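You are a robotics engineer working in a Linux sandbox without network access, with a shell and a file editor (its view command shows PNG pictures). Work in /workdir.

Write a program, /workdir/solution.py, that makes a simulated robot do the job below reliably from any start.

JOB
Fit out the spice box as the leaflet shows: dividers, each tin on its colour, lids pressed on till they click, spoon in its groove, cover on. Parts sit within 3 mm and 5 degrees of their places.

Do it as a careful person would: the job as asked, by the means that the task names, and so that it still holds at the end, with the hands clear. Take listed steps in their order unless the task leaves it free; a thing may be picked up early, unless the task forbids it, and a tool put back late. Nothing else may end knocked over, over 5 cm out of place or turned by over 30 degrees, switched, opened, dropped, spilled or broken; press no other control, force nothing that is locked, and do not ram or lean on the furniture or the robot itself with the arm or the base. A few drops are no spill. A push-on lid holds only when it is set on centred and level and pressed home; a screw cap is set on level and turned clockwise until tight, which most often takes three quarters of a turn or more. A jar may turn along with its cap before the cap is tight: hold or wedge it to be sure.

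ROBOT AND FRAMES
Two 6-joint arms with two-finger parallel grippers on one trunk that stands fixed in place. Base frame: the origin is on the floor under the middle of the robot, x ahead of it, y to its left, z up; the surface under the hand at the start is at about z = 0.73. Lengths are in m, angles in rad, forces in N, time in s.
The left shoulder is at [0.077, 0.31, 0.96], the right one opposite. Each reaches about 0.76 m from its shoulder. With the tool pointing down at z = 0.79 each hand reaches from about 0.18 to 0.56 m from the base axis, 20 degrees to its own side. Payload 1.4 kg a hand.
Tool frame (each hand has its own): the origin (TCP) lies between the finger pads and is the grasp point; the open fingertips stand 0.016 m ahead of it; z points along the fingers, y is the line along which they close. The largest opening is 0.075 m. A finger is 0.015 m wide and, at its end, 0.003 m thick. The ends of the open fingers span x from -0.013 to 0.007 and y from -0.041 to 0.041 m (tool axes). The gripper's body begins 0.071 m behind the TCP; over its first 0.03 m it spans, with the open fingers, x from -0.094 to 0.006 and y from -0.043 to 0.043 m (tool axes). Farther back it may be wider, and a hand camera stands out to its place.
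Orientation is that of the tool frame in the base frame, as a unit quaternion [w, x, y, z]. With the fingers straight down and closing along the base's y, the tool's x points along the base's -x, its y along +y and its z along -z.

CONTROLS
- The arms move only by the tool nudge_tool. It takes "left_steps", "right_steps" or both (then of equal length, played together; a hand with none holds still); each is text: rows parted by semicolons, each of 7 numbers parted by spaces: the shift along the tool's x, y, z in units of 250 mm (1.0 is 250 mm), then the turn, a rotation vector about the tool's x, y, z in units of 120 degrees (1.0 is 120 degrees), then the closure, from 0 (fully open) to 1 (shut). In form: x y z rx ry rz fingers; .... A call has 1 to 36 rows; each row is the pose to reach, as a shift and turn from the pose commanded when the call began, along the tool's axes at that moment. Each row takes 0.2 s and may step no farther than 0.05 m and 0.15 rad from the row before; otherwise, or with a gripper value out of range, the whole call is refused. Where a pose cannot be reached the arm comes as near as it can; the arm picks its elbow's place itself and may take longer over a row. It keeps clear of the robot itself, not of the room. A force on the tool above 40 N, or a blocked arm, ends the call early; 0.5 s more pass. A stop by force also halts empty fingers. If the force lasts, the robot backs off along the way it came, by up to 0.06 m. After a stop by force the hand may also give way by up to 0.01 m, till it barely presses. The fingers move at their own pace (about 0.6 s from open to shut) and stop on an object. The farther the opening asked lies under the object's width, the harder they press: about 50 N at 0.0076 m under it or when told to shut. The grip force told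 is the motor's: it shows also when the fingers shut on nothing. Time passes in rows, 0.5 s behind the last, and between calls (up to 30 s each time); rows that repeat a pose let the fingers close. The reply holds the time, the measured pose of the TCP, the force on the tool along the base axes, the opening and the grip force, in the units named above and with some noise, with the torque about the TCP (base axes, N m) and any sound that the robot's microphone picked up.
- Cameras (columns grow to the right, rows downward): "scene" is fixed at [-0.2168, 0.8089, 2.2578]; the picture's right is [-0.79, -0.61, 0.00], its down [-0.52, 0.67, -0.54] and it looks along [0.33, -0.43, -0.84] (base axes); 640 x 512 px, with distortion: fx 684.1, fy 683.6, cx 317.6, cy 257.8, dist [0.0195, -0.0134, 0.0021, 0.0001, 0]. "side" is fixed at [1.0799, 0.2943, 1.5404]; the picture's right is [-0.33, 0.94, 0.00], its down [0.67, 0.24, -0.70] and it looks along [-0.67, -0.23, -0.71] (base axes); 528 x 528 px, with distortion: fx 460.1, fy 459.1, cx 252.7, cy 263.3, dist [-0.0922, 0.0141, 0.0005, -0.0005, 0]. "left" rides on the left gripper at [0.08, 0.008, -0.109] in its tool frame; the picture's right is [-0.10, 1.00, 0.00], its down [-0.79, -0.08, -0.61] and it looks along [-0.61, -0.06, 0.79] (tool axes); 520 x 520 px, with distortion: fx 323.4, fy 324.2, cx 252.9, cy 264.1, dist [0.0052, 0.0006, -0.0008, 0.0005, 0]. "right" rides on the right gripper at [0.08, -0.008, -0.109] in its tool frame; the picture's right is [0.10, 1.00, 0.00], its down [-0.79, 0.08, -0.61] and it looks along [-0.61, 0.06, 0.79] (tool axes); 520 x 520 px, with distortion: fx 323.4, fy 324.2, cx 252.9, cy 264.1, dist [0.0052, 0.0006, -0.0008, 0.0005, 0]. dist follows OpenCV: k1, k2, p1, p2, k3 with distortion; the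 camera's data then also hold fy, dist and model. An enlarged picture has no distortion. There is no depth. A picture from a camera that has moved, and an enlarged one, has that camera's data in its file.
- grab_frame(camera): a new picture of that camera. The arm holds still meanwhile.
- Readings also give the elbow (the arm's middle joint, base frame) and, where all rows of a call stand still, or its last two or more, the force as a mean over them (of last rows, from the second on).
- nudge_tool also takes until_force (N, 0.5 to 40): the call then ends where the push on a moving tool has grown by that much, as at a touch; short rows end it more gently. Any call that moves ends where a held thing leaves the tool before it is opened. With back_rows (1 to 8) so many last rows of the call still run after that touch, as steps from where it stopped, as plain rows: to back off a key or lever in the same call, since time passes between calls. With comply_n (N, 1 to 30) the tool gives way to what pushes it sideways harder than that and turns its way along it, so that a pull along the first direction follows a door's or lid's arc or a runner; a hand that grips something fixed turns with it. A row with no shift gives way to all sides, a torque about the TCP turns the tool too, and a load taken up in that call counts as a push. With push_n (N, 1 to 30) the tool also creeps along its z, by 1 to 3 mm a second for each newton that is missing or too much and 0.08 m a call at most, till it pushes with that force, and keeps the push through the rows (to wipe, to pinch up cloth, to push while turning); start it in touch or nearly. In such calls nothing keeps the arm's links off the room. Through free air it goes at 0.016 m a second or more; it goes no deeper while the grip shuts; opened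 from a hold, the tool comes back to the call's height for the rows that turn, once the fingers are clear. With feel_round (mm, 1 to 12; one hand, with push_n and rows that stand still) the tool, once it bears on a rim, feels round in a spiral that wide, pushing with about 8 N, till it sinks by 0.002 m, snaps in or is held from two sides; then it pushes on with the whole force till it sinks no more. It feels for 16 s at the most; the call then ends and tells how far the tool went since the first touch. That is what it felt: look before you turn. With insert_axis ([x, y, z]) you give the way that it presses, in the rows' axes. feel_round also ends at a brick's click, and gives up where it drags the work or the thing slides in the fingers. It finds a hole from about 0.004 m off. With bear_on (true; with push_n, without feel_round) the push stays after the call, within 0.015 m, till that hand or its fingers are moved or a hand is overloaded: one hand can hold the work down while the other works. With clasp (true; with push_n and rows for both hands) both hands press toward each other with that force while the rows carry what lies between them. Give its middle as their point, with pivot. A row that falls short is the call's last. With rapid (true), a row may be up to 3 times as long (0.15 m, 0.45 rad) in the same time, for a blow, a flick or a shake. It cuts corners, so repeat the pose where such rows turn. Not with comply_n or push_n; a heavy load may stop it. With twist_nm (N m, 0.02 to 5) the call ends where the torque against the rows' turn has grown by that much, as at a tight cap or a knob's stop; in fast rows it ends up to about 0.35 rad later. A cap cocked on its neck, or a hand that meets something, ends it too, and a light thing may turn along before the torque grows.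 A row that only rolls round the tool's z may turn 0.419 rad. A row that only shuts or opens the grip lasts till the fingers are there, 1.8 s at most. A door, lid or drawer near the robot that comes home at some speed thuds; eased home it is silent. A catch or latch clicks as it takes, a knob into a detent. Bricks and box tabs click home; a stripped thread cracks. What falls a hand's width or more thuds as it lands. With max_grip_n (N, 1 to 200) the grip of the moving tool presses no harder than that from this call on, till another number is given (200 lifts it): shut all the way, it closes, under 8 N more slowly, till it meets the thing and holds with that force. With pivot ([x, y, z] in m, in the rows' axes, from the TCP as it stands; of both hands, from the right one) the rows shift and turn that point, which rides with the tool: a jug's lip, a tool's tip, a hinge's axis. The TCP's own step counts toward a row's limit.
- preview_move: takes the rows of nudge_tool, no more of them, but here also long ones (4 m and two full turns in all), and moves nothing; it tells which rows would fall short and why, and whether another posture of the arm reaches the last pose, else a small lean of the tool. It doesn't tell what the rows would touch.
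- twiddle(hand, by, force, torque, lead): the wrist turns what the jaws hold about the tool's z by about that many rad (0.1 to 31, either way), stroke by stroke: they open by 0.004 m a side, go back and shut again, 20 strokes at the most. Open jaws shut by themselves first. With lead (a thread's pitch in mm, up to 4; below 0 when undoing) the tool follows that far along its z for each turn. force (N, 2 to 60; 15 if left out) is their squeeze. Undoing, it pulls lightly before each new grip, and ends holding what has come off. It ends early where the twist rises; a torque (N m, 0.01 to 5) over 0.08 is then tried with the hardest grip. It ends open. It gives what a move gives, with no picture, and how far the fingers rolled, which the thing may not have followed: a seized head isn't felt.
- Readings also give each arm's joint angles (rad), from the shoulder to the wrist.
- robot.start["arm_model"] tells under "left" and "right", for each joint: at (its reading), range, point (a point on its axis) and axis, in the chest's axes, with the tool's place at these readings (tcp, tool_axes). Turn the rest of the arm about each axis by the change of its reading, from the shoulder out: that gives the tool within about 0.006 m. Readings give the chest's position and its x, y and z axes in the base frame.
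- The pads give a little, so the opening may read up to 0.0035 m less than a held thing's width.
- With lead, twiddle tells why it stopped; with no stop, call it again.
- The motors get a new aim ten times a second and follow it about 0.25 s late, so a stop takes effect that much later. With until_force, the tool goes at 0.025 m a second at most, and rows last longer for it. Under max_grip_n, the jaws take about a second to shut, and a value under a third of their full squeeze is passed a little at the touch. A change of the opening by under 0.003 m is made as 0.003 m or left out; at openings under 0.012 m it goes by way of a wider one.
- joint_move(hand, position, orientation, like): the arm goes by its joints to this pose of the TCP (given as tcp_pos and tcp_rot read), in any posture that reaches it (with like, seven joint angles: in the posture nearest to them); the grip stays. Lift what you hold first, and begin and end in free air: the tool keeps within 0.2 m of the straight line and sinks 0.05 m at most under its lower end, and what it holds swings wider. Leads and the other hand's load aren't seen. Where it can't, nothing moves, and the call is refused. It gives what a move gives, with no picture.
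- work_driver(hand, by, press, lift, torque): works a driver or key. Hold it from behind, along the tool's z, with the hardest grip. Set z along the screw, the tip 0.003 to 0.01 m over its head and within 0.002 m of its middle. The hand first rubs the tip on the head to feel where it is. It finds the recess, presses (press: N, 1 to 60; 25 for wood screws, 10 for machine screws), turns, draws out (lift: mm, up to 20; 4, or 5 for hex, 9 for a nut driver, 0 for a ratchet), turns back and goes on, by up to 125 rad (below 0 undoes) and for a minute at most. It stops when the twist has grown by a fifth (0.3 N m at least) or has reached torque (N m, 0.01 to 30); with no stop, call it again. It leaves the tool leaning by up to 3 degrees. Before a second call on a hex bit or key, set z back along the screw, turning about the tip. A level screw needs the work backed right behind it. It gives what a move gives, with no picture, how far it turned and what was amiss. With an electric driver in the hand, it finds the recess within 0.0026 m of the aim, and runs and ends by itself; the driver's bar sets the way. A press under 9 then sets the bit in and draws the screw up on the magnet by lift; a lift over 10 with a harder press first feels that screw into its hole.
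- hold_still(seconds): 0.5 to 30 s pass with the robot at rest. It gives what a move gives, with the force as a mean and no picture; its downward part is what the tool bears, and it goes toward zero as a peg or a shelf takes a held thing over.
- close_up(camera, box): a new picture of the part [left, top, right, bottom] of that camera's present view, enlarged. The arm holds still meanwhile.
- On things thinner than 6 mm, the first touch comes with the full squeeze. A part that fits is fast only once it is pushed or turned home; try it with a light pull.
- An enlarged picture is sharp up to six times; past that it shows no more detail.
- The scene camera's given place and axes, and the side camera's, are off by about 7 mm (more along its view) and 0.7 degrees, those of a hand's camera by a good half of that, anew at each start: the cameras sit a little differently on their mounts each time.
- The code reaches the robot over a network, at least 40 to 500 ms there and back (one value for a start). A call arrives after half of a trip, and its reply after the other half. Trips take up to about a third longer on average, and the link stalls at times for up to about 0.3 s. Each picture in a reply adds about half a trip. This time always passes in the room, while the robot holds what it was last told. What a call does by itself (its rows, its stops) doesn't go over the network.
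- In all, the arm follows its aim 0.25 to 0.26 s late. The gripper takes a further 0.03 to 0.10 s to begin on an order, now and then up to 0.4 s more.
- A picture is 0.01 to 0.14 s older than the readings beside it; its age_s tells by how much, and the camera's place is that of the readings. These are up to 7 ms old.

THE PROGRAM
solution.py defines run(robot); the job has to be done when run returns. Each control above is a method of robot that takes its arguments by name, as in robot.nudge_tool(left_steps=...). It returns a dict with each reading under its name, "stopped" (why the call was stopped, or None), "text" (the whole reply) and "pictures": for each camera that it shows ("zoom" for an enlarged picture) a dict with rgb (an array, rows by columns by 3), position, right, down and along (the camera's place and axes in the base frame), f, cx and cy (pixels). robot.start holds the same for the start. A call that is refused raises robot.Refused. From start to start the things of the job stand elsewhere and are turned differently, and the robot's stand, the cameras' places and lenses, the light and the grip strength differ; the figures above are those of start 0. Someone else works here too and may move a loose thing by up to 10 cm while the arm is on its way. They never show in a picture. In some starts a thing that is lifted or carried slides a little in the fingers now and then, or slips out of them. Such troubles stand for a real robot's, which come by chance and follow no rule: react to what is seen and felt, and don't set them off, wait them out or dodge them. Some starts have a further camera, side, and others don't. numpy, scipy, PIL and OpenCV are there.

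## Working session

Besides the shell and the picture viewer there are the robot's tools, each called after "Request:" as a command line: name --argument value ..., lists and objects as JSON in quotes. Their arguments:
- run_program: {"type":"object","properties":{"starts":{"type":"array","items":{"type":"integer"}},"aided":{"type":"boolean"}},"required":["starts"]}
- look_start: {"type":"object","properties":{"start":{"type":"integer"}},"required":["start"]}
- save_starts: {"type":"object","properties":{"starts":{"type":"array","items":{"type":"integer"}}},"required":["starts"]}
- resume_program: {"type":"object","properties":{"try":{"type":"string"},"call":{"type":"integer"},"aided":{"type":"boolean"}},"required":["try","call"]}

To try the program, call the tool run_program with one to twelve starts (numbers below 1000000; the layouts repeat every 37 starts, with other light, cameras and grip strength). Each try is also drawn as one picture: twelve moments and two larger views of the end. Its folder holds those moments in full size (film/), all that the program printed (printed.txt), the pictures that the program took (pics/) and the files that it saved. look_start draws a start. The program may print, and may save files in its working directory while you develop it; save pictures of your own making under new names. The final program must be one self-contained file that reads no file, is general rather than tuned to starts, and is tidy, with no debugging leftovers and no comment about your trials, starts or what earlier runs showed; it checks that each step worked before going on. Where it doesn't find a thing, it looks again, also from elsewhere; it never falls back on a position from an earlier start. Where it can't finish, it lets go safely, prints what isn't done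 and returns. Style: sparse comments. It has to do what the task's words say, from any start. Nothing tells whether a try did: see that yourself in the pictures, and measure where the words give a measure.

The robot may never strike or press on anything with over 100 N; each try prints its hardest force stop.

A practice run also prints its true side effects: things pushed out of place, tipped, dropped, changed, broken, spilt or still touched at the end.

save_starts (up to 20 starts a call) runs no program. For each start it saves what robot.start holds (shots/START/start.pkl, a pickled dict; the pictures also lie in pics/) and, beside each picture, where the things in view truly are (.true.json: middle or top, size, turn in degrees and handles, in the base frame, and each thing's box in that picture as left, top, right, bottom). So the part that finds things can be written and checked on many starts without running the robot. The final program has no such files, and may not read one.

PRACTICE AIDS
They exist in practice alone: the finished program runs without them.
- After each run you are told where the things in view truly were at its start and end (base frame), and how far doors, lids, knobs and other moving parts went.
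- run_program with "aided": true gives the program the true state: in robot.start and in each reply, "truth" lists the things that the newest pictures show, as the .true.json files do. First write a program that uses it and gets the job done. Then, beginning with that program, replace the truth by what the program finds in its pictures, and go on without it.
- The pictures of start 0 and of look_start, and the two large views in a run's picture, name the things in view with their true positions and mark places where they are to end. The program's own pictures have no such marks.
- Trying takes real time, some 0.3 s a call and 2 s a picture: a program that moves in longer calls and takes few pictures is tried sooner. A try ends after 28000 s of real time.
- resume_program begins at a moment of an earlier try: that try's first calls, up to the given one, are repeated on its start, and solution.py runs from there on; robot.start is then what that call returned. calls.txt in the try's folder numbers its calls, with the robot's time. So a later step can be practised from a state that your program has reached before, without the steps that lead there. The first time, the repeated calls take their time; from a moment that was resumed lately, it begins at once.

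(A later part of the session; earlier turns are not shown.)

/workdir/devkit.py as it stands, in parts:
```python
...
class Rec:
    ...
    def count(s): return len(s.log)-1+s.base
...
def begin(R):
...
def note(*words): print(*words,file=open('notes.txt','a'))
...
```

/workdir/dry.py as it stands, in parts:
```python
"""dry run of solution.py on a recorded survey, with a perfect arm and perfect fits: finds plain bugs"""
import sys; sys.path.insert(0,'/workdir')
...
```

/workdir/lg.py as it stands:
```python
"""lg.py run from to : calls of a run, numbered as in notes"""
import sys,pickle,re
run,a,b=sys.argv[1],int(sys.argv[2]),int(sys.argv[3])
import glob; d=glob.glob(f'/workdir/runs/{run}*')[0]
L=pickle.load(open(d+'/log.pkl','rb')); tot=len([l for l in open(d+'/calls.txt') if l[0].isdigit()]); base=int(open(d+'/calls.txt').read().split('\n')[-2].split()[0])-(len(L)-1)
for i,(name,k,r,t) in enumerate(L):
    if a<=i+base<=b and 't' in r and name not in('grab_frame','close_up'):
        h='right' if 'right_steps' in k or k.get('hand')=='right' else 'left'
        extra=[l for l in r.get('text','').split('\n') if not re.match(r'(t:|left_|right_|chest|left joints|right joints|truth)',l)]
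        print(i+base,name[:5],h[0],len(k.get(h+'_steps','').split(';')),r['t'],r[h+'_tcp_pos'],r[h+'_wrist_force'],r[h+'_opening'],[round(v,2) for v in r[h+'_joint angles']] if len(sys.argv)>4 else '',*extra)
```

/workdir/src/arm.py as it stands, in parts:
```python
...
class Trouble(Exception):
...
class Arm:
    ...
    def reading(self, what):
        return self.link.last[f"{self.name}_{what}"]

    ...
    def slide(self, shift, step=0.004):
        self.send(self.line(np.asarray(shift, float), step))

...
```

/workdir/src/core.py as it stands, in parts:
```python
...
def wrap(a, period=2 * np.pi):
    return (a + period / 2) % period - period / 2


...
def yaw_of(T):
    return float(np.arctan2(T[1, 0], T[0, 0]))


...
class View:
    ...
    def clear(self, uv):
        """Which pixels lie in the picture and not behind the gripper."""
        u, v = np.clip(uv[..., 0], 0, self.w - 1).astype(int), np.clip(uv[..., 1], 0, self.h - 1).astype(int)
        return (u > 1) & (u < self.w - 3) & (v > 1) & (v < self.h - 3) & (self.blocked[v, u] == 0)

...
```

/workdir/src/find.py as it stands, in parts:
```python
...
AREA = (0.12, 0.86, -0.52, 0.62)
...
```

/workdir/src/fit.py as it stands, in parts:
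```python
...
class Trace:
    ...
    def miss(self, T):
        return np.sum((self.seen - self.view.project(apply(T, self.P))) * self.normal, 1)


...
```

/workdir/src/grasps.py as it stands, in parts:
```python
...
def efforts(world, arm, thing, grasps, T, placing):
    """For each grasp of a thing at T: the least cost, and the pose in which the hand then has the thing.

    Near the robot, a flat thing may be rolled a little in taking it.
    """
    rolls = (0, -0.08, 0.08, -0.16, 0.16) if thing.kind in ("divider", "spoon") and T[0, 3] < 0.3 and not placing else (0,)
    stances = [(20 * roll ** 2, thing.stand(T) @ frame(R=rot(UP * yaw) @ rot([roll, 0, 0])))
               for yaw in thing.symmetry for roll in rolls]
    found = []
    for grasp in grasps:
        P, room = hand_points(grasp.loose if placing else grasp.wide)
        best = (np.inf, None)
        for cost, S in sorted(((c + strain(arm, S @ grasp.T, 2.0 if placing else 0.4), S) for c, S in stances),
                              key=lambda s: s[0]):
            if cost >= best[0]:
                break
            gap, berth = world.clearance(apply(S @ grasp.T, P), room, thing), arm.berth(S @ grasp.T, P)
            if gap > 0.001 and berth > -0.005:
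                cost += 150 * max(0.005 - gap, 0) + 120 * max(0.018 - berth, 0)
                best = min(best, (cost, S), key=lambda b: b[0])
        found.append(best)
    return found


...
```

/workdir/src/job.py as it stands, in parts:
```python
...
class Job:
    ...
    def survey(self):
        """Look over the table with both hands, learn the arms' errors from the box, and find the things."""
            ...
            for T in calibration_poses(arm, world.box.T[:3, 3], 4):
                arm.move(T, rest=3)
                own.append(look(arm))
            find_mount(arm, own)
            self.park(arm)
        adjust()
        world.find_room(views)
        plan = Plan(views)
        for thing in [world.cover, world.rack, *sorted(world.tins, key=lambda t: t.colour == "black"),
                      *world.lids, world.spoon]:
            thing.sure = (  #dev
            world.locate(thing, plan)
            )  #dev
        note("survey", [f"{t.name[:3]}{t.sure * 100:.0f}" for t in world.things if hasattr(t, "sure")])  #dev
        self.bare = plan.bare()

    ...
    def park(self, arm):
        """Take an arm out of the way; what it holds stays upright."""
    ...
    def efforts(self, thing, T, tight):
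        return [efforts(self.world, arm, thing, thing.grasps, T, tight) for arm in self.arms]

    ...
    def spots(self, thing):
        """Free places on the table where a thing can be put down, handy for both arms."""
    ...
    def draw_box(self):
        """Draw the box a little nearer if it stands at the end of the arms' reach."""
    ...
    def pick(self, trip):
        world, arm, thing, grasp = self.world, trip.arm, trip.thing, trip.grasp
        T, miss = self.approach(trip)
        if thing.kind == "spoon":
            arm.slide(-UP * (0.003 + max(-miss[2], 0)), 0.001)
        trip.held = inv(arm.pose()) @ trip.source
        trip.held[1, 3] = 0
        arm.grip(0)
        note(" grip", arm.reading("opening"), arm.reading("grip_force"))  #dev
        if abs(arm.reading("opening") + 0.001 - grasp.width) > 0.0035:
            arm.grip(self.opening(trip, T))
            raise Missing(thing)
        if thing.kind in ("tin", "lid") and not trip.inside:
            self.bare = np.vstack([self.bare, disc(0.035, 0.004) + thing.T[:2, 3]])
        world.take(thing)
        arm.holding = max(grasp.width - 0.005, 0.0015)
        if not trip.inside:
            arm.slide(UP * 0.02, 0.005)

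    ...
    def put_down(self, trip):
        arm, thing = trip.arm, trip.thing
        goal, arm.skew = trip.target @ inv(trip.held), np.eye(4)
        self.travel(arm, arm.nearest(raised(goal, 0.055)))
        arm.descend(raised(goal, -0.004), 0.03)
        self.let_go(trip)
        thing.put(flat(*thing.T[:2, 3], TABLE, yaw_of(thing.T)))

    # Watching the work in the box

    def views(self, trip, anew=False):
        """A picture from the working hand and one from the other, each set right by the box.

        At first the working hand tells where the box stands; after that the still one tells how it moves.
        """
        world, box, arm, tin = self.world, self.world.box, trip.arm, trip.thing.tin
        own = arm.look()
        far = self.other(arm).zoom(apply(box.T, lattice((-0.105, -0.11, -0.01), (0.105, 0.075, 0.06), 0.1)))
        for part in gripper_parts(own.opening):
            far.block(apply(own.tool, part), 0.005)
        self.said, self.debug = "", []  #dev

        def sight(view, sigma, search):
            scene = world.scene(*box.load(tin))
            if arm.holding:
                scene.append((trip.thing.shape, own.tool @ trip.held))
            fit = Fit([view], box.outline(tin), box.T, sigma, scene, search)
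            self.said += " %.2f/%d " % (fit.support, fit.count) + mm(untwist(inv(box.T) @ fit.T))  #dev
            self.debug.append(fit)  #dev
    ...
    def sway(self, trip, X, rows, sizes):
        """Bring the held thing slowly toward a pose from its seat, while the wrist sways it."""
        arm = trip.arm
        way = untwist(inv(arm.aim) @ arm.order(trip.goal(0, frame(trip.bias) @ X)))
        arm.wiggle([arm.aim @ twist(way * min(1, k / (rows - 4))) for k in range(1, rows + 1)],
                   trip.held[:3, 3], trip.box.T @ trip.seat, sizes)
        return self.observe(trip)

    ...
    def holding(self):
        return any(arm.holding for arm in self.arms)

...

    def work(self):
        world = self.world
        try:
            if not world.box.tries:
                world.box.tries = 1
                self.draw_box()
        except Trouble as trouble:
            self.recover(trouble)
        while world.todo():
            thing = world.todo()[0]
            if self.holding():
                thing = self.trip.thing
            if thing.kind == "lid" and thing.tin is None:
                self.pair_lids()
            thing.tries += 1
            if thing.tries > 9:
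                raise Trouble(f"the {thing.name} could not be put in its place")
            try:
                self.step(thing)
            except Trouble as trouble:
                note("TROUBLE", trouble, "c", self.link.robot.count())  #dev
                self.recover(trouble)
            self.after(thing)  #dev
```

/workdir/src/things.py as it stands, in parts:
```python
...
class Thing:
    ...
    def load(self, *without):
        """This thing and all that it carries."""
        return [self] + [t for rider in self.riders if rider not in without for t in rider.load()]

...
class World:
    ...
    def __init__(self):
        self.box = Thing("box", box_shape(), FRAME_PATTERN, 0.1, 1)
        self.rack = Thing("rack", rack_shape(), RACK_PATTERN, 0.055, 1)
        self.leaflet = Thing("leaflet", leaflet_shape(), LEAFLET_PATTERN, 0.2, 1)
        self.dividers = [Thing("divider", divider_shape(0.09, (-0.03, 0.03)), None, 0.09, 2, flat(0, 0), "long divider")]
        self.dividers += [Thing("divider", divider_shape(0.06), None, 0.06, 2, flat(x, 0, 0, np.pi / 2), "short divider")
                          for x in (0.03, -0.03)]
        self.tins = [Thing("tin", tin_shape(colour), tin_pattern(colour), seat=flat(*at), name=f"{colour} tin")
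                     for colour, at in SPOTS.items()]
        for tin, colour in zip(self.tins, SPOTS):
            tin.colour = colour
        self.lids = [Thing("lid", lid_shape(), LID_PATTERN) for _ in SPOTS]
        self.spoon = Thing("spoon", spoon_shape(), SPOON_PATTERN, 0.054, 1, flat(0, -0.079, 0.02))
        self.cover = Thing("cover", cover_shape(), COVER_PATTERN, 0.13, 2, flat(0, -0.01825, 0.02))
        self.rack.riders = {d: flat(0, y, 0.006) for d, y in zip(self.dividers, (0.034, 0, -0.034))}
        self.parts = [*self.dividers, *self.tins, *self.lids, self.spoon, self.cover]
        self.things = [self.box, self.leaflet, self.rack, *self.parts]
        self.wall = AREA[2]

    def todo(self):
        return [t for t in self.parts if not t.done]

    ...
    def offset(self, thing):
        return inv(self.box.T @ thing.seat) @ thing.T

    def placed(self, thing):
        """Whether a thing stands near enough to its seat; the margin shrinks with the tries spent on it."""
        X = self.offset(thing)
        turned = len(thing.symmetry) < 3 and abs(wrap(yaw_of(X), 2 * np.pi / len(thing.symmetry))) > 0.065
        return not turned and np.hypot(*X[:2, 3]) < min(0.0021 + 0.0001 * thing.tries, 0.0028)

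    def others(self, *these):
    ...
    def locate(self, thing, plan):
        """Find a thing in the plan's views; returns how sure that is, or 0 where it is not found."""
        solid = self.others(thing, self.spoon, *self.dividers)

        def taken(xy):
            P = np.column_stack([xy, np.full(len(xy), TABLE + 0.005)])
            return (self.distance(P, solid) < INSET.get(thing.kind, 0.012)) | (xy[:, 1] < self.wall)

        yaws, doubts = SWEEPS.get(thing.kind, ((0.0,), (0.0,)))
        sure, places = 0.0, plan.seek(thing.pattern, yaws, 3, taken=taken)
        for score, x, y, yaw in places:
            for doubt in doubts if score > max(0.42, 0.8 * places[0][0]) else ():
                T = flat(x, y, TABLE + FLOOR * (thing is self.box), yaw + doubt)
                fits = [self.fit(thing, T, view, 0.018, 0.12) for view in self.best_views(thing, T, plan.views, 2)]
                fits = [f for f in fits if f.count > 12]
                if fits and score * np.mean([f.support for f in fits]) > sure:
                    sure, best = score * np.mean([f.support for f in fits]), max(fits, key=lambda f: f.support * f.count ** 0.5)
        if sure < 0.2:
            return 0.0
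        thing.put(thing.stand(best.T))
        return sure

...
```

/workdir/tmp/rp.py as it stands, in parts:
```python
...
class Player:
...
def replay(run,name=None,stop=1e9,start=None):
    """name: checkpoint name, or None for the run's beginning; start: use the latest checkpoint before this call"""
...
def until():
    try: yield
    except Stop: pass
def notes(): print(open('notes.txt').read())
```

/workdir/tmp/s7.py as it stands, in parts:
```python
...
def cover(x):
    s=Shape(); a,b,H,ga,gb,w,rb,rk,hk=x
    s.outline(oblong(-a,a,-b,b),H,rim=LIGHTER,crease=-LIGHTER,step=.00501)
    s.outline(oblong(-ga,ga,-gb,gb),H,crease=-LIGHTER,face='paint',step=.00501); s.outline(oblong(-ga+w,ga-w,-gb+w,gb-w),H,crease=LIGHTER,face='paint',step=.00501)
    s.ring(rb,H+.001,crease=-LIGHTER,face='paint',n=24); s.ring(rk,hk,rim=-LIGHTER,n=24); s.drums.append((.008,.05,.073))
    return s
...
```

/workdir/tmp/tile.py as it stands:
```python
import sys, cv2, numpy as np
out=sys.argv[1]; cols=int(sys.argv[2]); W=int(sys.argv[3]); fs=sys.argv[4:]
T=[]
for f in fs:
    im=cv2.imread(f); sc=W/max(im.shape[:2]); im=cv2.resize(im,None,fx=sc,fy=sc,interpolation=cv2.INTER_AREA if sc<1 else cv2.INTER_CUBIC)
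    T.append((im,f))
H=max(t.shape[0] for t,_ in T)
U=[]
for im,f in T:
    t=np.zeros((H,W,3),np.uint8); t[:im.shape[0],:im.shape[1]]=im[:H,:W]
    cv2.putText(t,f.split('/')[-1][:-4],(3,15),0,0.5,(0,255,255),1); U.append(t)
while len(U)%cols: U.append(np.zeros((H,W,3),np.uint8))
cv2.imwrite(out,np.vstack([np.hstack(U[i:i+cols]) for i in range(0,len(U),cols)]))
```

```bash
cd /workdir && ./py - <<'E'
from tmp.ed import *
sub('things.py','''        self.wall = AREA[2]
''','''        self.wall, self.mishaps = AREA[2], []
''')
sub('things.py','''        """Whether a thing stands near enough to its seat; the margin shrinks with the tries spent on it."""
        X = self.offset(thing)
        turned = len(thing.symmetry) < 3 and abs(wrap(yaw_of(X), 2 * np.pi / len(thing.symmetry))) > 0.065
        return not turned and np.hypot(*X[:2, 3]) < min(0.0021 + 0.0001 * thing.tries, 0.0028)
''','''        """Whether a thing stands near enough to its seat; slots and the rim centre what is down in them."""
        X = self.offset(thing)
        turned = len(thing.symmetry) < 3 and abs(wrap(yaw_of(X), 2 * np.pi / len(thing.symmetry))) > 0.065
        near = 0.004 if thing.kind in ("divider", "cover") else min(0.0021 + 0.0001 * thing.tries, 0.0028)
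        return not turned and np.hypot(*X[:2, 3]) < near

    def misgiving(self, T):
        """What speaks against a pose of the tool that is like one at which something went wrong."""
        cost = 0.0
        for bad in self.mishaps:
            X = inv(bad) @ T
            tips = (np.sum(X[:3, 3] ** 2) + 0.02 ** 2 * (1 - X[1, 1] ** 2)) / 0.009 ** 2
            cost += 0.5 * np.exp(-tips) * (1 + np.exp(-(3 - np.trace(X[:3, :3])) / 0.2 ** 2))
        return cost
''')
sub('grasps.py','''                cost += 150 * max(0.005 - gap, 0) + 120 * max(0.018 - berth, 0)
''','''                cost += 150 * max(0.005 - gap, 0) + 120 * max(0.018 - berth, 0) + world.misgiving(S @ grasp.T)
''')
sub('job.py','''        if thing.kind == "spoon":
            arm.slide(-UP * (0.003 + max(-miss[2], 0)), 0.001)
''','''        push = arm.reading("wrist_force")[2]
        if np.hypot(*miss[:2]) > 0.005 or miss[2] < (-0.002 if push > 18 else -0.006):
            raise Trouble(f"the fingers do not get to the {thing.name}")
        if thing.kind == "spoon" and push < 10:
            arm.slide(-UP * (0.003 + max(-miss[2], 0)), 0.001)
''')
sub('job.py','''        arm = trip.arm
        if arm.holding and arm.reading("opening") < arm.holding:
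''','''        arm = trip.arm
        if not arm.holding:
            self.world.mishaps.append(trip.source @ trip.grasp.T)
        if arm.holding and arm.reading("opening") < arm.holding:
''')
sub('job.py','''    def work(self):''','''    def leave(self):
        """Set down whatever is still held, and take both hands clear."""
        if self.holding():
            with contextlib.suppress(Trouble):
                self.shed(self.trip)
        for arm in self.arms:
            with contextlib.suppress(Trouble):
                self.park(arm)

    def work(self):''')
sub('job.py','''    # Watching the work in the box
''','''    def shed(self, trip):
        """Put the held thing down on the table, where it was taken if there is no better spot."""
        ways = [(efforts(self.world, trip.arm, trip.thing, [trip.grasp], spot, True)[0]) for spot in self.spots(trip.thing)]
        trip.target = min(ways + [(9, trip.source)], key=lambda way: way[0])[1]
        self.put_down(trip)

    # Watching the work in the box
''')
sub('job.py','''        for thing in [world.cover, world.rack, *sorted(world.tins, key=lambda t: t.colour == "black"),
                      *world.lids, world.spoon]:
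            thing.sure = (  #dev
            world.locate(thing, plan)
            )  #dev
''','''        for thing in [world.cover, world.rack, *sorted(world.tins, key=lambda t: t.colour == "black"),
                      *world.lids, world.spoon]:
            world.locate(thing, plan)
''')
sub('things.py','''        if sure < 0.2:
''','''        thing.sure = sure  #dev
        if sure < 0.2:
''')
sub('job.py','''            if not world.box.tries:
                world.box.tries = 1
                self.draw_box()
''','''            if world.box.tries: raise StopIteration  #dev
            world.box.tries = 1  #dev
            self.draw_box()
        except StopIteration: pass  #dev
''')
E
cat > src/main.py <<'E'
from job import *  #dev


def run(robot):
    job = Job(robot)
    try:
        job.survey()
        job.work()
    except Trouble as trouble:
        print(f"Stopped: {trouble}.")
    finally:
        job.leave()
    left = [thing.name for thing in job.world.todo()]
    print("Not done: " + ", ".join(left) + "." if left else "The spice box is fitted out and covered.")
E
cat > build.py <<'E'
import re
HEAD='''"""Fit out the spice box: dividers, tins, lids, spoon and cover.

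Things are found by their colours and then placed exactly by fitting their edges in the hand cameras' pictures.
One hand carries each part while the other one's camera watches it go into the box.
"""
'''
PARTS=[('core','Geometry and pictures'),('kin','Kinematics'),('fit','Fitting shapes to pictures'),('tones','Colours'),('shapes','Shapes'),
 ('find','Seeking things'),('things','The things on the table'),('arm','Moving an arm'),('calib','Calibration'),('plan0','Poses to look from'),('grasps','Grasps'),('job','The job'),('main',None)]
out=HEAD
for k,(name,title) in enumerate(PARTS):
    lines=[l for l in open(f'/workdir/src/{name}.py').read().split('\n') if not l.rstrip().endswith('#dev')]
    text='\n'.join(lines).strip('\n')+'\n'
    if k==0:
        i=text.index('\nUP ='); out+=text[:i]+f'\n# {title}\n'+text[i:]
    else:
        out+='\n\n'+(f'# {title}\n\n' if title else '')+text
out=re.sub(r'\n{4,}','\n\n\n',out)
assert '#dev' not in out and 'note(' not in out and 'self.said' not in out
compile(out,'solution.py','exec'); open('/workdir/final.py','w').write(out); print(out.count('\n'),'lines; longest',max(map(len,out.split('\n'))))
E
./py build.py; cat > pipeline.py <<'E'
import sys; sys.path.insert(0,'/workdir')
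from devkit import *
from job import *
@harness
def run(R):
    J=begin(R)
    try: J.work()
    except Trouble as t: print('STOPPED',t)
    J.leave()
    print('left:',[t.name for t in J.world.todo()])
E
cp pipeline.py solution.py; ./py dry.py 0
```

```text
2091 lines; longest 129
0 left: []
lon:Lf5 sho:Lf20 sho:Lf15 red:Rr5 red:Lf25 yel:Lf20 gre:Lf20 blu:Lf15 bla:Rr5 bla:Lf10 pur:Rr5 pur:Lf10 lid:Rr5 lid:Lf5 lid:Lf15 lid:Rr10 lid:Lf25 lid:Lf30 lid:Rr25 lid:Lf20 lid:Rr40 lid:Lf20 spo:Lf0 cov:Lf0 69s
```

Request:
run_program --starts '[1,2,4,5,6,7]'

```text
start 1: the program did not end by itself; ended at 66 s after 40 calls; force stops 0; side effects: none; picture: runs/038_start1/film.png
truly, at the start (base frame, m): spice box middle [0.448, 0.074, 0.749], turned -177.0 degrees; long divider middle [0.336, 0.344, 0.749], turned -87.0 degrees; short divider middle [0.302, 0.342, 0.749], turned -87.0 degrees; short divider middle [0.268, 0.34, 0.749], turned -87.0 degrees; cardamom tin middle [0.376, -0.207, 0.751], turned -11.0 degrees; ginger tin middle [0.472, -0.19, 0.751], turned 28.0 degrees; cinnamon tin middle [0.281, -0.232, 0.751], turned -40.0 degrees; cloves tin middle [0.364, -0.342, 0.751], turned -94.0 degrees; pepper tin middle [0.29, -0.15, 0.751], turned -70.0 degrees; fennel tin middle [0.368, -0.069, 0.751], turned -44.0 degrees; steel spice spoon middle [0.293, 0.036, 0.744], turned -90.0 degrees; spice box cover middle [0.465, 0.409, 0.768], turned -92.0 degrees; tin lid middle [0.462, -0.07, 0.742], turned -87.0 degrees; tin lid middle [0.266, -0.371, 0.742], turned -5.0 degrees; tin lid middle [0.457, -0.362, 0.742], turned -34.0 degrees; tin lid middle [0.534, -0.099, 0.742], turned -85.0 degrees
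truly, at the end (base frame, m): spice box middle [0.448, 0.074, 0.749], turned -177.0 degrees; long divider middle [0.336, 0.344, 0.749], turned -87.0 degrees; short divider middle [0.302, 0.342, 0.749], turned -87.0 degrees; short divider middle [0.268, 0.34, 0.749], turned -87.0 degrees; cardamom tin middle [0.376, -0.207, 0.751], turned -11.0 degrees; ginger tin middle [0.472, -0.19, 0.751], turned 28.0 degrees; cinnamon tin middle [0.281, -0.232, 0.751], turned -40.0 degrees; cloves tin middle [0.364, -0.342, 0.751], turned -94.0 degrees; pepper tin middle [0.29, -0.15, 0.751], turned -70.0 degrees; fennel tin middle [0.368, -0.069, 0.751], turned -44.0 degrees; steel spice spoon middle [0.293, 0.036, 0.744], turned -90.0 degrees; spice box cover middle [0.465, 0.409, 0.768], turned -92.0 degrees; tin lid middle [0.462, -0.07, 0.742], turned -87.0 degrees; tin lid middle [0.266, -0.371, 0.742], turned -5.0 degrees; tin lid middle [0.457, -0.362, 0.742], turned -34.0 degrees; tin lid middle [0.534, -0.099, 0.742], turned -85.0 degrees

start 2: the program ran to its end; ended at 1980 s after 1013 calls; force stops 0; side effects: none; picture: runs/038_start2/film.png
truly, at the start (base frame, m): spice box middle [0.377, 0.14, 0.749], turned -90.0 degrees; long divider middle [0.359, 0.451, 0.749], turned -67.0 degrees; short divider middle [0.328, 0.438, 0.749], turned -67.0 degrees; short divider middle [0.297, 0.424, 0.749], turned -67.0 degrees; cardamom tin middle [0.573, -0.213, 0.751], turned 155.0 degrees; ginger tin middle [0.181, -0.108, 0.751], turned 129.0 degrees; cinnamon tin middle [0.191, 0.007, 0.751], turned 16.0 degrees; cloves tin middle [0.339, -0.122, 0.751], turned -8.0 degrees; pepper tin middle [0.242, -0.325, 0.751], turned -89.0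 degrees; fennel tin middle [0.329, -0.216, 0.751], turned 3.0 degrees; steel spice spoon middle [0.227, 0.284, 0.733], turned 110.0 degrees; spice box cover middle [0.557, 0.491, 0.768], turned 90.0 degrees; tin lid middle [0.352, -0.047, 0.742], turned -109.0 degrees; tin lid middle [0.445, -0.109, 0.742], turned -142.0 degrees; tin lid middle [0.273, -0.037, 0.742], turned -107.0 degrees; tin lid middle [0.491, -0.015, 0.742], turned 30.0 degrees
truly, at the end (base frame, m): spice box middle [0.377, 0.14, 0.749], turned -90.0 degrees; long divider middle [0.395, 0.14, 0.753], turned 90.0 degrees; short divider middle [0.395, 0.11, 0.753], turned -180.0 degrees; short divider middle [0.395, 0.17, 0.753], turned 180.0 degrees; cardamom tin middle [0.423, 0.2, 0.761], turned -84.0 degrees; ginger tin middle [0.423, 0.139, 0.761], turned 159.0 degrees; cinnamon tin middle [0.423, 0.08, 0.761], turned -76.0 degrees; cloves tin middle [0.364, 0.2, 0.761], turned 19.0 degrees; pepper tin middle [0.363, 0.138, 0.761], turned 48.0 degrees; fennel tin middle [0.365, 0.081, 0.761], turned 30.0 degrees; steel spice spoon middle [0.317, 0.14, 0.763], turned -90.0 degrees; spice box cover middle [0.377, 0.139, 0.798], turned 90.0 degrees; tin lid middle [0.423, 0.2, 0.787], turned -78.0 degrees; tin lid middle [0.423, 0.08, 0.787], turned -127.0 degrees; tin lid middle [0.364, 0.2, 0.787], turned -61.0 degrees; tin lid middle [0.423, 0.139, 0.787], turned 30.0 degrees
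S@40 d0@80 d1@116 d2@142 t3@201 t4@331 t5@372 t3@441 t6@459 t7@498 t8@527 l11@575 l9@620 l9@686 l10@706 l9@724 l10@758 l12@812 l10@842 l13@897 l14@958 s15@985 c16@1011 left: []

start 4: the program ran to its end; ended at 2315 s after 1089 calls; force stops 0; side effects: none; picture: runs/038_start4/film.png
truly, at the start (base frame, m): spice box middle [0.484, 0.146, 0.749], turned -81.0 degrees; long divider middle [0.434, 0.4, 0.749], turned -96.0 degrees; short divider middle [0.4, 0.404, 0.749], turned -96.0 degrees; short divider middle [0.366, 0.408, 0.749], turned -96.0 degrees; cardamom tin middle [0.415, -0.057, 0.751], turned -157.0 degrees; ginger tin middle [0.329, -0.024, 0.751], turned 174.0 degrees; cinnamon tin middle [0.449, -0.307, 0.751], turned -38.0 degrees; cloves tin middle [0.577, -0.134, 0.751], turned -117.0 degrees; pepper tin middle [0.347, -0.154, 0.751], turned 54.0 degrees; fennel tin middle [0.353, -0.333, 0.751], turned 35.0 degrees; steel spice spoon middle [0.302, 0.193, 0.733], turned -122.0 degrees; spice box cover middle [0.61, 0.471, 0.768], turned 87.0 degrees; tin lid middle [0.504, -0.015, 0.742], turned -102.0 degrees; tin lid middle [0.491, -0.132, 0.742], turned -90.0 degrees; tin lid middle [0.48, -0.219, 0.742], turned -111.0 degrees; tin lid middle [0.62, -0.056, 0.742], turned -82.0 degrees
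truly, at the end (base frame, m): spice box middle [0.484, 0.146, 0.749], turned -81.0 degrees; long divider middle [0.502, 0.148, 0.753], turned 99.0 degrees; short divider middle [0.507, 0.119, 0.753], turned -171.0 degrees; short divider middle [0.497, 0.178, 0.753], turned -171.0 degrees; cardamom tin middle [0.52, 0.212, 0.761], turned -148.0 degrees; ginger tin middle [0.531, 0.153, 0.761], turned -160.0 degrees; cinnamon tin middle [0.541, 0.093, 0.761], turned -15.0 degrees; cloves tin middle [0.461, 0.204, 0.761], turned -80.0 degrees; pepper tin middle [0.471, 0.144, 0.761], turned 139.0 degrees; fennel tin middle [0.481, 0.084, 0.761], turned 88.0 degrees; steel spice spoon middle [0.302, 0.193, 0.733], turned -122.0 degrees; spice box cover middle [0.61, 0.471, 0.768], turned 87.0 degrees; tin lid middle [0.461, 0.204, 0.787], turned -93.0 degrees; tin lid middle [0.531, 0.153, 0.787], turned 70.0 degrees; tin lid middle [0.481, 0.084, 0.787], turned 33.0 degrees; tin lid middle [0.541, 0.093, 0.787], turned -28.0 degrees
S@40 d0@70 d1@105 d2@134 t3@185 t4@248 t5@274 t6@311 t7@364 t4@389 t7@414 t8@466 t7@482 t5@503 l9@571 t7@591 t5@615 t3@627 l10@672 t8@697 l11@782 l12@838 l13@890 STOPPED the lid of the green tin could not be put in its place
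left: ['lid of the green tin', 'spoon', 'cover']

start 5: the simulator could not run this start; take another

start 6: the simulator could not run this start; take another

start 7: the program ran to its end; ended at 2271 s after 1080 calls; force stops 0; side effects: none; picture: runs/038_start7/film.png
truly, at the start (base frame, m): spice box middle [0.422, 0.081, 0.749], turned -91.0 degrees; long divider middle [0.326, 0.34, 0.749], turned -93.0 degrees; short divider middle [0.292, 0.342, 0.749], turned -93.0 degrees; short divider middle [0.258, 0.343, 0.749], turned -93.0 degrees; cardamom tin middle [0.544, -0.075, 0.751], turned 96.0 degrees; ginger tin middle [0.283, -0.016, 0.751], turned -25.0 degrees; cinnamon tin middle [0.271, -0.231, 0.751], turned 18.0 degrees; cloves tin middle [0.346, -0.348, 0.751], turned 19.0 degrees; pepper tin middle [0.295, -0.106, 0.751], turned 71.0 degrees; fennel tin middle [0.465, -0.106, 0.751], turned 73.0 degrees; steel spice spoon middle [0.271, 0.18, 0.739], turned -91.0 degrees; spice box cover middle [0.479, 0.325, 0.768], turned -84.0 degrees; tin lid middle [0.555, -0.004, 0.742], turned -2.0 degrees; tin lid middle [0.345, -0.219, 0.742], turned -91.0 degrees; tin lid middle [0.548, -0.154, 0.742], turned -28.0 degrees; tin lid middle [0.65, -0.269, 0.742], turned -67.0 degrees
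truly, at the end (base frame, m): spice box middle [0.422, 0.081, 0.749], turned -91.0 degrees; long divider middle [0.44, 0.08, 0.753], turned 89.0 degrees; short divider middle [0.44, 0.051, 0.753], turned 179.0 degrees; short divider middle [0.441, 0.111, 0.753], turned 179.0 degrees; cardamom tin middle [0.472, 0.141, 0.761], turned -127.0 degrees; ginger tin middle [0.472, 0.079, 0.761], turned -11.0 degrees; cinnamon tin middle [0.469, 0.018, 0.761], turned 0.0 degrees; cloves tin middle [0.413, 0.14, 0.761], turned 109.0 degrees; pepper tin middle [0.409, 0.081, 0.761], turned -168.0 degrees; fennel tin middle [0.409, 0.022, 0.761], turned 88.0 degrees; steel spice spoon middle [0.269, 0.189, 0.733], turned -90.0 degrees; spice box cover middle [0.479, 0.325, 0.768], turned -84.0 degrees; tin lid middle [0.472, 0.141, 0.787], turned 13.0 degrees; tin lid middle [0.409, 0.022, 0.787], turned 44.0 degrees; tin lid middle [0.469, 0.018, 0.787], turned 1.0 degrees; tin lid middle [0.472, 0.079, 0.787], turned -22.0 degrees
S@40 d0@69 d1@100 d2@126 t3@152 t4@208 t5@267 t3@290 t6@323 t7@348 t5@435 t8@471 l9@533 l10@603 l9@623 l10@670 l11@731 l12@771 l13@812 l14@881 STOPPED the spoon could not be put in its place
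left: ['spoon', 'cover']
```

```bash
cd /workdir; free -m; cat /sys/fs/cgroup/memory.max /sys/fs/cgroup/memory.peak /sys/fs/cgroup/memory.events 2>/dev/null; ls runs/038_start1; cat runs/038_start1/printed.txt; tail -3 runs/038_start1/calls.txt; for s in 4 7; do echo == $s; grep -E "cost|TROUBLE|SHORT|find" runs/038_start$s/notes.txt | tail -32 | cut -c1-170; done
```

```text
               total        used        free      shared  buff/cache   available
Mem:            3984         298        3761          13          98        3686
Swap:              0           0           0
calls.txt
film
film.png
pics
printed.txt
solution.py
38 62.3 s nudge_tool
39 62.3 s grab_frame
40 66.4 s nudge_tool
== 4
 find lid of the green tin 4 10 0.00 c 977
 find lid of the green tin 5 12 0.00 c 982
 find lid of the green tin 6 14 0.00 c 986
 find lid of the green tin 7 16 0.00 c 990
 find lid of the green tin 8 18 0.00 c 994
TROUBLE the lid of the green tin was not found c 994
 find lid of the green tin 0 2 0.00 c 999
 find lid of the green tin 1 4 0.00 c 1004
 find lid of the green tin 2 6 0.00 c 1008
 find lid of the green tin 3 8 0.21 c 1012
lid of the green tin left final cost 0.35 lean 0 bend 1.24 1.00 t 2123.7 call 1012
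TROUBLE the lid of the green tin is not where it was c 1014
 find lid of the green tin 0 2 0.00 c 1020
 find lid of the green tin 1 4 0.50 c 1025
lid of the green tin right relay cost 2.41 lean 40 bend 0.53 1.91 t 2157.7 call 1025
TROUBLE the lid of the green tin is not where it was c 1028
 find lid of the green tin 0 2 0.00 c 1034
 find lid of the green tin 1 4 0.00 c 1038
 find lid of the green tin 2 6 0.00 c 1042
 find lid of the green tin 3 8 0.00 c 1046
 find lid of the green tin 4 10 0.00 c 1050
 find lid of the green tin 5 12 0.00 c 1055
 find lid of the green tin 6 14 0.00 c 1059
 find lid of the green tin 7 16 0.00 c 1063
 find lid of the green tin 8 18 0.00 c 1067
TROUBLE the lid of the green tin was not found c 1067
 find lid of the green tin 0 2 0.00 c 1073
 find lid of the green tin 1 4 0.00 c 1077
 find lid of the green tin 2 6 0.00 c 1081
 find lid of the green tin 3 8 0.22 c 1085
lid of the green tin left final cost 0.56 lean 15 bend 1.59 1.07 t 2298.8 call 1085
TROUBLE the lid of the green tin is not where it was c 1087
== 7
green tin right relay cost 0.34 lean 25 bend 0.96 1.90 t 441.7 call 208
green tin left final cost 0.20 lean 10 bend 1.60 1.21 t 481.7 call 221
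red tin left inside cost 0.56 lean 20 bend 1.13 1.13 t 577.1 call 267
blue tin right final cost 0.37 lean 15 bend 1.25 1.08 t 627.0 call 290
black tin left final cost 0.17 lean 5 bend 0.84 1.32 t 697.4 call 323
green tin left inside cost 0.17 lean 10 bend 1.22 1.22 t 756.3 call 348
green tin left inside cost 0.24 lean 10 bend 1.18 1.18 t 799.0 call 371
green tin left inside cost 0.15 lean 5 bend 1.09 1.09 t 864.1 call 407
purple tin right relay cost 0.00 lean 0 bend 1.78 1.32 t 916.9 call 435
purple tin left final cost 0.16 lean 5 bend 1.48 1.43 t 954.0 call 446
lid of the blue tin right final cost 0.35 lean 0 bend 1.76 0.99 t 1010.8 call 471
lid of the blue tin left inside cost 0.31 lean 10 bend 1.18 1.18 t 1105.0 call 511
lid of the purple tin left final cost 0.56 lean 5 bend 0.69 1.21 t 1151.0 call 533
lid of the purple tin left inside cost 0.17 lean 0 bend 1.25 1.25 t 1246.6 call 577
lid of the blue tin left inside cost 0.32 lean 10 bend 1.16 1.16 t 1294.8 call 603
lid of the purple tin left inside cost 0.17 lean 0 bend 1.26 1.26 t 1334.0 call 623
lid of the purple tin left inside cost 0.17 lean 0 bend 1.24 1.24 t 1368.3 call 644
lid of the black tin right final cost 0.81 lean 20 bend 1.51 0.89 t 1414.2 call 670
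lid of the red tin right final cost 0.92 lean 25 bend 1.16 1.03 t 1543.8 call 731
lid of the green tin left final cost 1.45 lean 25 bend 0.58 1.59 t 1624.2 call 771
lid of the yellow tin right final cost 1.94 lean 30 bend 0.63 0.91 t 1718.5 call 812
lid of the yellow tin left inside cost 0.47 lean 15 bend 1.16 1.16 t 1815.9 call 856
spoon left final cost 0.25 lean 0 bend 2.18 1.46 t 1867.5 call 881
TROUBLE the spoon does not go down onto its seat c 912
TROUBLE the spoon does not go down onto its seat c 928
TROUBLE the spoon does not go down onto its seat c 944
TROUBLE the spoon does not go down onto its seat c 966
TROUBLE the spoon does not go down onto its seat c 996
TROUBLE the spoon does not go down onto its seat c 1013
TROUBLE the spoon does not go down onto its seat c 1029
TROUBLE the spoon does not go down onto its seat c 1045
TROUBLE the spoon does not go down onto its seat c 1073
```

```bash
cd /workdir && cat > tmp/t1.py <<'E'
from tmp.rp import *
import resource,time
J=replay('038_start2'); t=time.process_time()
with until(): J.survey()
print(resource.getrusage(0).ru_maxrss/1e3,'MB',time.process_time()-t); notes()
E
./py tmp/t1.py; echo; head -1 runs/038_start4/notes.txt;  grep -E "cost|TROUBLE|SHORT|find" runs/038_start4/notes.txt | grep -n "green" | head -20 | cut -c1-170;  grep -A22 "^spoon" runs/038_start7/notes.txt | head -30 | sed 's/|[^|]*| F/F/' | cut -c1-200
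```

```text
934.536 MB 12.730964962
survey ['rac56', 'red54', 'yel48', 'gre76', 'blu51', 'bla51', 'pur52', 'lid90', 'lid90', 'lid88', 'lid88', 'lid78', 'lid71', 'spo81', 'cov49']


survey ['rac60', 'red48', 'yel60', 'gre64', 'blu53', 'bla45', 'pur62', 'lid89', 'lid88', 'lid85', 'lid83', 'lid81', 'lid75', 'spo75', 'cov35']
11:green tin left final cost 0.46 lean 15 bend 0.82 1.07 t 508.1 call 248
21:green tin left inside cost 0.40 lean 15 bend 1.08 1.08 t 986.0 call 482
26:green tin left inside cost 0.44 lean 15 bend 1.05 1.05 t 1220.2 call 591
37:lid of the green tin right draw cost 0.99 lean 46 bend 0.86 1.14 t 1817.4 call 890
38: find lid of the green tin 0 2 0.84 c 901
39:lid of the green tin right draw cost 0.99 lean 46 bend 0.88 1.14 t 1856.5 call 901
40: find lid of the green tin 0 2 0.86 c 911
41:lid of the green tin right draw cost 0.97 lean 46 bend 0.91 1.13 t 1891.8 call 911
42: find lid of the green tin 0 2 0.00 c 921
43: find lid of the green tin 1 4 0.00 c 926
44: find lid of the green tin 2 6 0.00 c 930
45: find lid of the green tin 3 8 0.00 c 934
46: find lid of the green tin 4 10 0.00 c 938
47: find lid of the green tin 5 12 0.00 c 943
48: find lid of the green tin 6 14 0.00 c 947
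49: find lid of the green tin 7 16 0.00 c 951
50: find lid of the green tin 8 18 0.00 c 955
51:TROUBLE the lid of the green tin was not found c 955
52: find lid of the green tin 0 2 0.00 c 960
53: find lid of the green tin 1 4 0.00 c 965
spoon left final cost 0.25 lean 0 bend 2.18 1.46 t 1867.5 call 881
 seen 0.96/100 1.1 1.9 2.7 2.3 -1.4 -0.6 c 884
 seen 0.88/94 -0.1 1.1 -1.5 -0.8 -1.0 0.5 c 886
 trim 1 -0.4 0.5 0.8 0.0
 grip 0.0051 50.2
  obs -2.8 1.5 62.0 -0.8 2.7 -0.5 | 0.49/43 -1.1 0.0 5.5 -0.4 1.9 -0.1 F 2.4 c 894
  obs -2.3 -0.5 28.7 0.2 3.7 0.1 | 0.77/66 -2.3 0.5 7.3 -0.4 5.0 -0.0 F 1.1 c 897
  obs 0.9 -0.1 7.8 0.3 2.8 0.3 | 0.78/67 -2.9 0.6 7.1 -0.4 7.3 -0.0 F 8.3 c 900
  obs 0.9 -0.1 7.2 0.4 2.0 0.5 | 0.76/65 -2.6 0.6 6.6 -0.4 8.6 0.0 F 21.5 c 903
  obs 0.6 -0.0 7.0 0.1 1.9 0.7 | 0.73/65 -2.7 0.6 6.4 -0.4 9.8 0.1 F 28.1 c 906
  obs 0.4 -0.1 6.6 0.2 1.1 0.9 | 0.72/68 -2.6 0.6 6.1 -0.4 10.5 0.1 F 27.2 c 909
  obs 2.9 -0.1 7.6 0.2 -0.1 0.9 | 0.82/69 0.0 0.5 6.8 -0.4 10.2 0.1 F 27.8 c 912
TROUBLE the spoon does not go down onto its seat c 912
  obs 1.3 -4.5 55.3 -0.9 -0.5 0.6 | 0.69/69 2.9 0.3 6.8 -0.4 9.3 -0.0 F 2.2 c 916
  obs -1.9 -1.6 25.9 -0.3 0.6 0.1 | 0.75/63 0.8 0.4 7.2 -0.4 10.1 -0.2 F 0.5 c 919
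  obs -0.2 1.0 7.7 -0.1 0.6 -0.1 | 0.74/65 -0.2 0.4 7.0 -0.4 10.5 -0.2 F 1.7 c 922
  obs 1.6 0.8 6.6 0.4 0.0 0.1 | 0.81/72 1.3 0.2 5.6 -0.4 9.9 -0.2 F 15.3 c 925
  obs 1.5 0.8 7.4 0.6 -0.4 0.3 | 0.76/68 1.4 0.3 6.3 -0.4 8.9 -0.1 F 26.5 c 928
TROUBLE the spoon does not go down onto its seat c 928
  obs -1.8 -2.2 59.5 -0.3 2.6 0.2 | 0.71/60 0.7 0.3 8.0 -0.4 11.3 -0.3 F 1.4 c 932
  obs -0.9 0.1 25.7 0.4 0.3 0.2 | 0.79/66 0.2 0.4 8.0 -0.4 11.2 -0.3 F 1.2 c 935
  obs 1.5 -1.0 8.2 -0.1 -1.3 -0.1 | 0.81/69 0.4 0.3 7.0 -0.4 10.0 -0.2 F 4.0 c 938
  obs 1.9 -0.9 7.5 -0.3 -0.4 -0.0 | 0.76/65 0.9 0.3 6.7 -0.4 9.9 -0.1 F 17.7 c 941
```

```bash
cd /workdir && grep -A16 "green tin right draw" runs/038_start4/notes.txt | head -20 | cut -c1-200; ./py lg.py 038_start4 890 921 j | cut -c1-200; ls runs/038_start4/d09[01]*.png runs/038_start4/d089*.png; ./py - <<'E'
import pickle
for s in (2,4,7):
    L=pickle.load(open(f'runs/038_start{s}/log.pkl','rb')); print(s,len(L),L[-1][3]/60)
E
```

```text
lid of the green tin right draw cost 0.99 lean 46 bend 0.86 1.14 t 1817.4 call 890
 seen 0.93/99 -1.6 -2.7 -1.0 0.0 0.0 0.0 c 893
 seen 0.89/67 0.7 1.4 -0.5 0.0 -0.0 -0.0 c 895
 trim 0 0.0 0.0 0.0 0.0
 drawn 2.3 8.7 2.5 -1.4 0.2 0.0 [6.3, 1.0, -1.5]
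 find lid of the green tin 0 2 0.84 c 901
lid of the green tin right draw cost 0.99 lean 46 bend 0.88 1.14 t 1856.5 call 901
 seen 0.91/97 0.3 0.6 -1.3 0.0 0.0 0.0 c 903
 seen 0.86/66 0.9 0.3 -0.1 0.0 -0.0 -0.0 c 905
 trim 0 0.0 0.0 0.0 0.0
 drawn 3.0 8.9 2.0 -1.6 -0.0 -0.0 [7.8, 0.6, -1.4]
 find lid of the green tin 0 2 0.86 c 911
lid of the green tin right draw cost 0.97 lean 46 bend 0.91 1.13 t 1891.8 call 911
 seen 0.91/97 0.4 -1.3 -0.9 0.0 0.0 0.0 c 913
 seen 0.92/69 0.5 1.6 -0.5 0.0 -0.0 -0.0 c 915
 trim 0 0.0 0.0 0.0 0.0
 drawn 3.2 9.3 2.0 -1.5 -0.2 -0.1 [6.6, 0.7, -1.8]
 find lid of the green tin 0 2 0.00 c 921
 find lid of the green tin 1 4 0.00 c 926
 find lid of the green tin 2 6 0.00 c 930
890 hold_ l 1 1817.4 [0.5388, 0.0961, 0.8322] [0.6, -0.5, -2.5] 0.0323 [0.41, 0.88, 0.0, 1.16, 0.71, 1.59, 0.03]
891 nudge l 18 1826.7 [0.2541, 0.4344, 0.9967] [0.2, 0.3, -2.8] 0.0323 [-0.52, -0.04, 0.0, 1.79, 1.34, 1.57, -0.52]
892 nudge r 18 1831.9 [0.697, -0.1976, 0.7957] [-0.4, -0.5, 3.2] 0.0 [0.21, 1.1, 0.0, 1.1, 0.18, 1.5, -1.25]
894 nudge r 20 1837.4 [0.6945, -0.201, 0.7453] [-8.5, -0.8, 3.5] 0.0 [0.2, 1.2, 0.0, 1.11, 0.08, 1.51, -1.26]
896 nudge r 30 1845.0 [0.6111, -0.2127, 0.7311] [6.3, 1.0, -1.5] 0.0 [0.21, 0.97, 0.0, 1.68, -0.24, 1.51, -1.25]
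897 nudge r 10 1847.9 [0.6127, -0.2124, 0.7784] [1.3, -0.4, -3.7] 0.0 [0.21, 0.85, 0.0, 1.69, -0.12, 1.51, -1.24]
898 nudge r 19 1852.8 [0.5701, -0.2487, 0.9082] [-10.6, 0.9, -2.2] 0.0 [0.07, 0.9, 0.0, 0.81, 1.13, 1.36, -0.43]
900 nudge r 11 1856.5 [0.5639, -0.1741, 0.9064] [5.3, 0.6, 0.9] 0.0 [0.25, 0.93, 0.0, 0.76, 1.15, 1.75, 0.59]
902 nudge r 26 1867.6 [0.694, -0.2013, 0.7971] [-2.7, 0.0, 2.9] 0.0 [0.2, 1.09, 0.0, 1.13, 0.17, 1.51, -1.24]
904 nudge r 20 1873.1 [0.6953, -0.1994, 0.7459] [-8.3, -1.7, 2.4] 0.0 [0.21, 1.21, 0.0, 1.1, 0.09, 1.51, -1.26]
906 nudge r 30 1880.8 [0.6131, -0.2129, 0.7312] [7.8, 0.6, -1.4] 0.0 [0.21, 0.97, 0.0, 1.67, -0.23, 1.5, -1.25]
907 nudge r 10 1883.7 [0.6146, -0.2129, 0.7793] [2.4, 1.2, -2.9] 0.0 [0.21, 0.85, 0.0, 1.67, -0.11, 1.5, -1.25]
908 nudge r 19 1888.5 [0.5729, -0.2482, 0.9078] [2.8, 0.9, 0.9] 0.0 [0.07, 0.91, 0.0, 0.79, 1.13, 1.36, -0.42]
910 nudge r 9 1891.8 [0.5588, -0.1949, 0.9038] [-3.6, -1.9, -1.5] 0.0 [0.2, 0.85, 0.0, 0.92, 1.04, 1.62, 0.29]
912 nudge r 23 1902.5 [0.689, -0.1978, 0.7962] [-4.7, 0.6, 1.7] 0.0 [0.21, 1.07, 0.0, 1.17, 0.15, 1.52, -1.24]
914 nudge r 20 1908.1 [0.6898, -0.1984, 0.7453] [-8.3, -2.1, 4.0] 0.0 [0.21, 1.19, 0.0, 1.15, 0.06, 1.51, -1.25]
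916 nudge r 30 1915.8 [0.6119, -0.2097, 0.731] [6.6, 0.7, -1.8] 0.0 [0.22, 0.97, 0.0, 1.67, -0.23, 1.51, -1.25]
917 nudge r 10 1918.8 [0.6131, -0.2107, 0.7783] [2.6, -0.1, -2.2] 0.0 [0.21, 0.85, 0.0, 1.68, -0.12, 1.5, -1.24]
918 nudge r 19 1923.6 [0.5714, -0.2451, 0.9084] [4.7, 0.8, 2.2] 0.0 [0.07, 0.92, 0.0, 0.77, 1.15, 1.35, -0.43]
920 nudge r 9 1926.9 [0.5575, -0.193, 0.9033] [7.4, 2.1, 1.2] 0.0 [0.2, 0.85, 0.0, 0.92, 1.04, 1.62, 0.28]
runs/038_start4/d0893.png
runs/038_start4/d0895.png
runs/038_start4/d0903.png
runs/038_start4/d0905.png
runs/038_start4/d0913.png
runs/038_start4/d0915.png
2 1014 33.854855144023894
4 1090 34.85428639252981
7 1081 37.010377391179404
```

```bash
cd /workdir && ./py - <<'E'
from tmp.rp import *
P=Player('/workdir/runs/038_start4')
fs=[P.pic[i] for i in (899,901,909,911,919,921)]
os.system('./py tmp/tile.py tmp/a.png 4 450 runs/038_start4/d0893.png runs/038_start4/d0895.png '+' '.join(fs))
E
```

```text
(no output)
```

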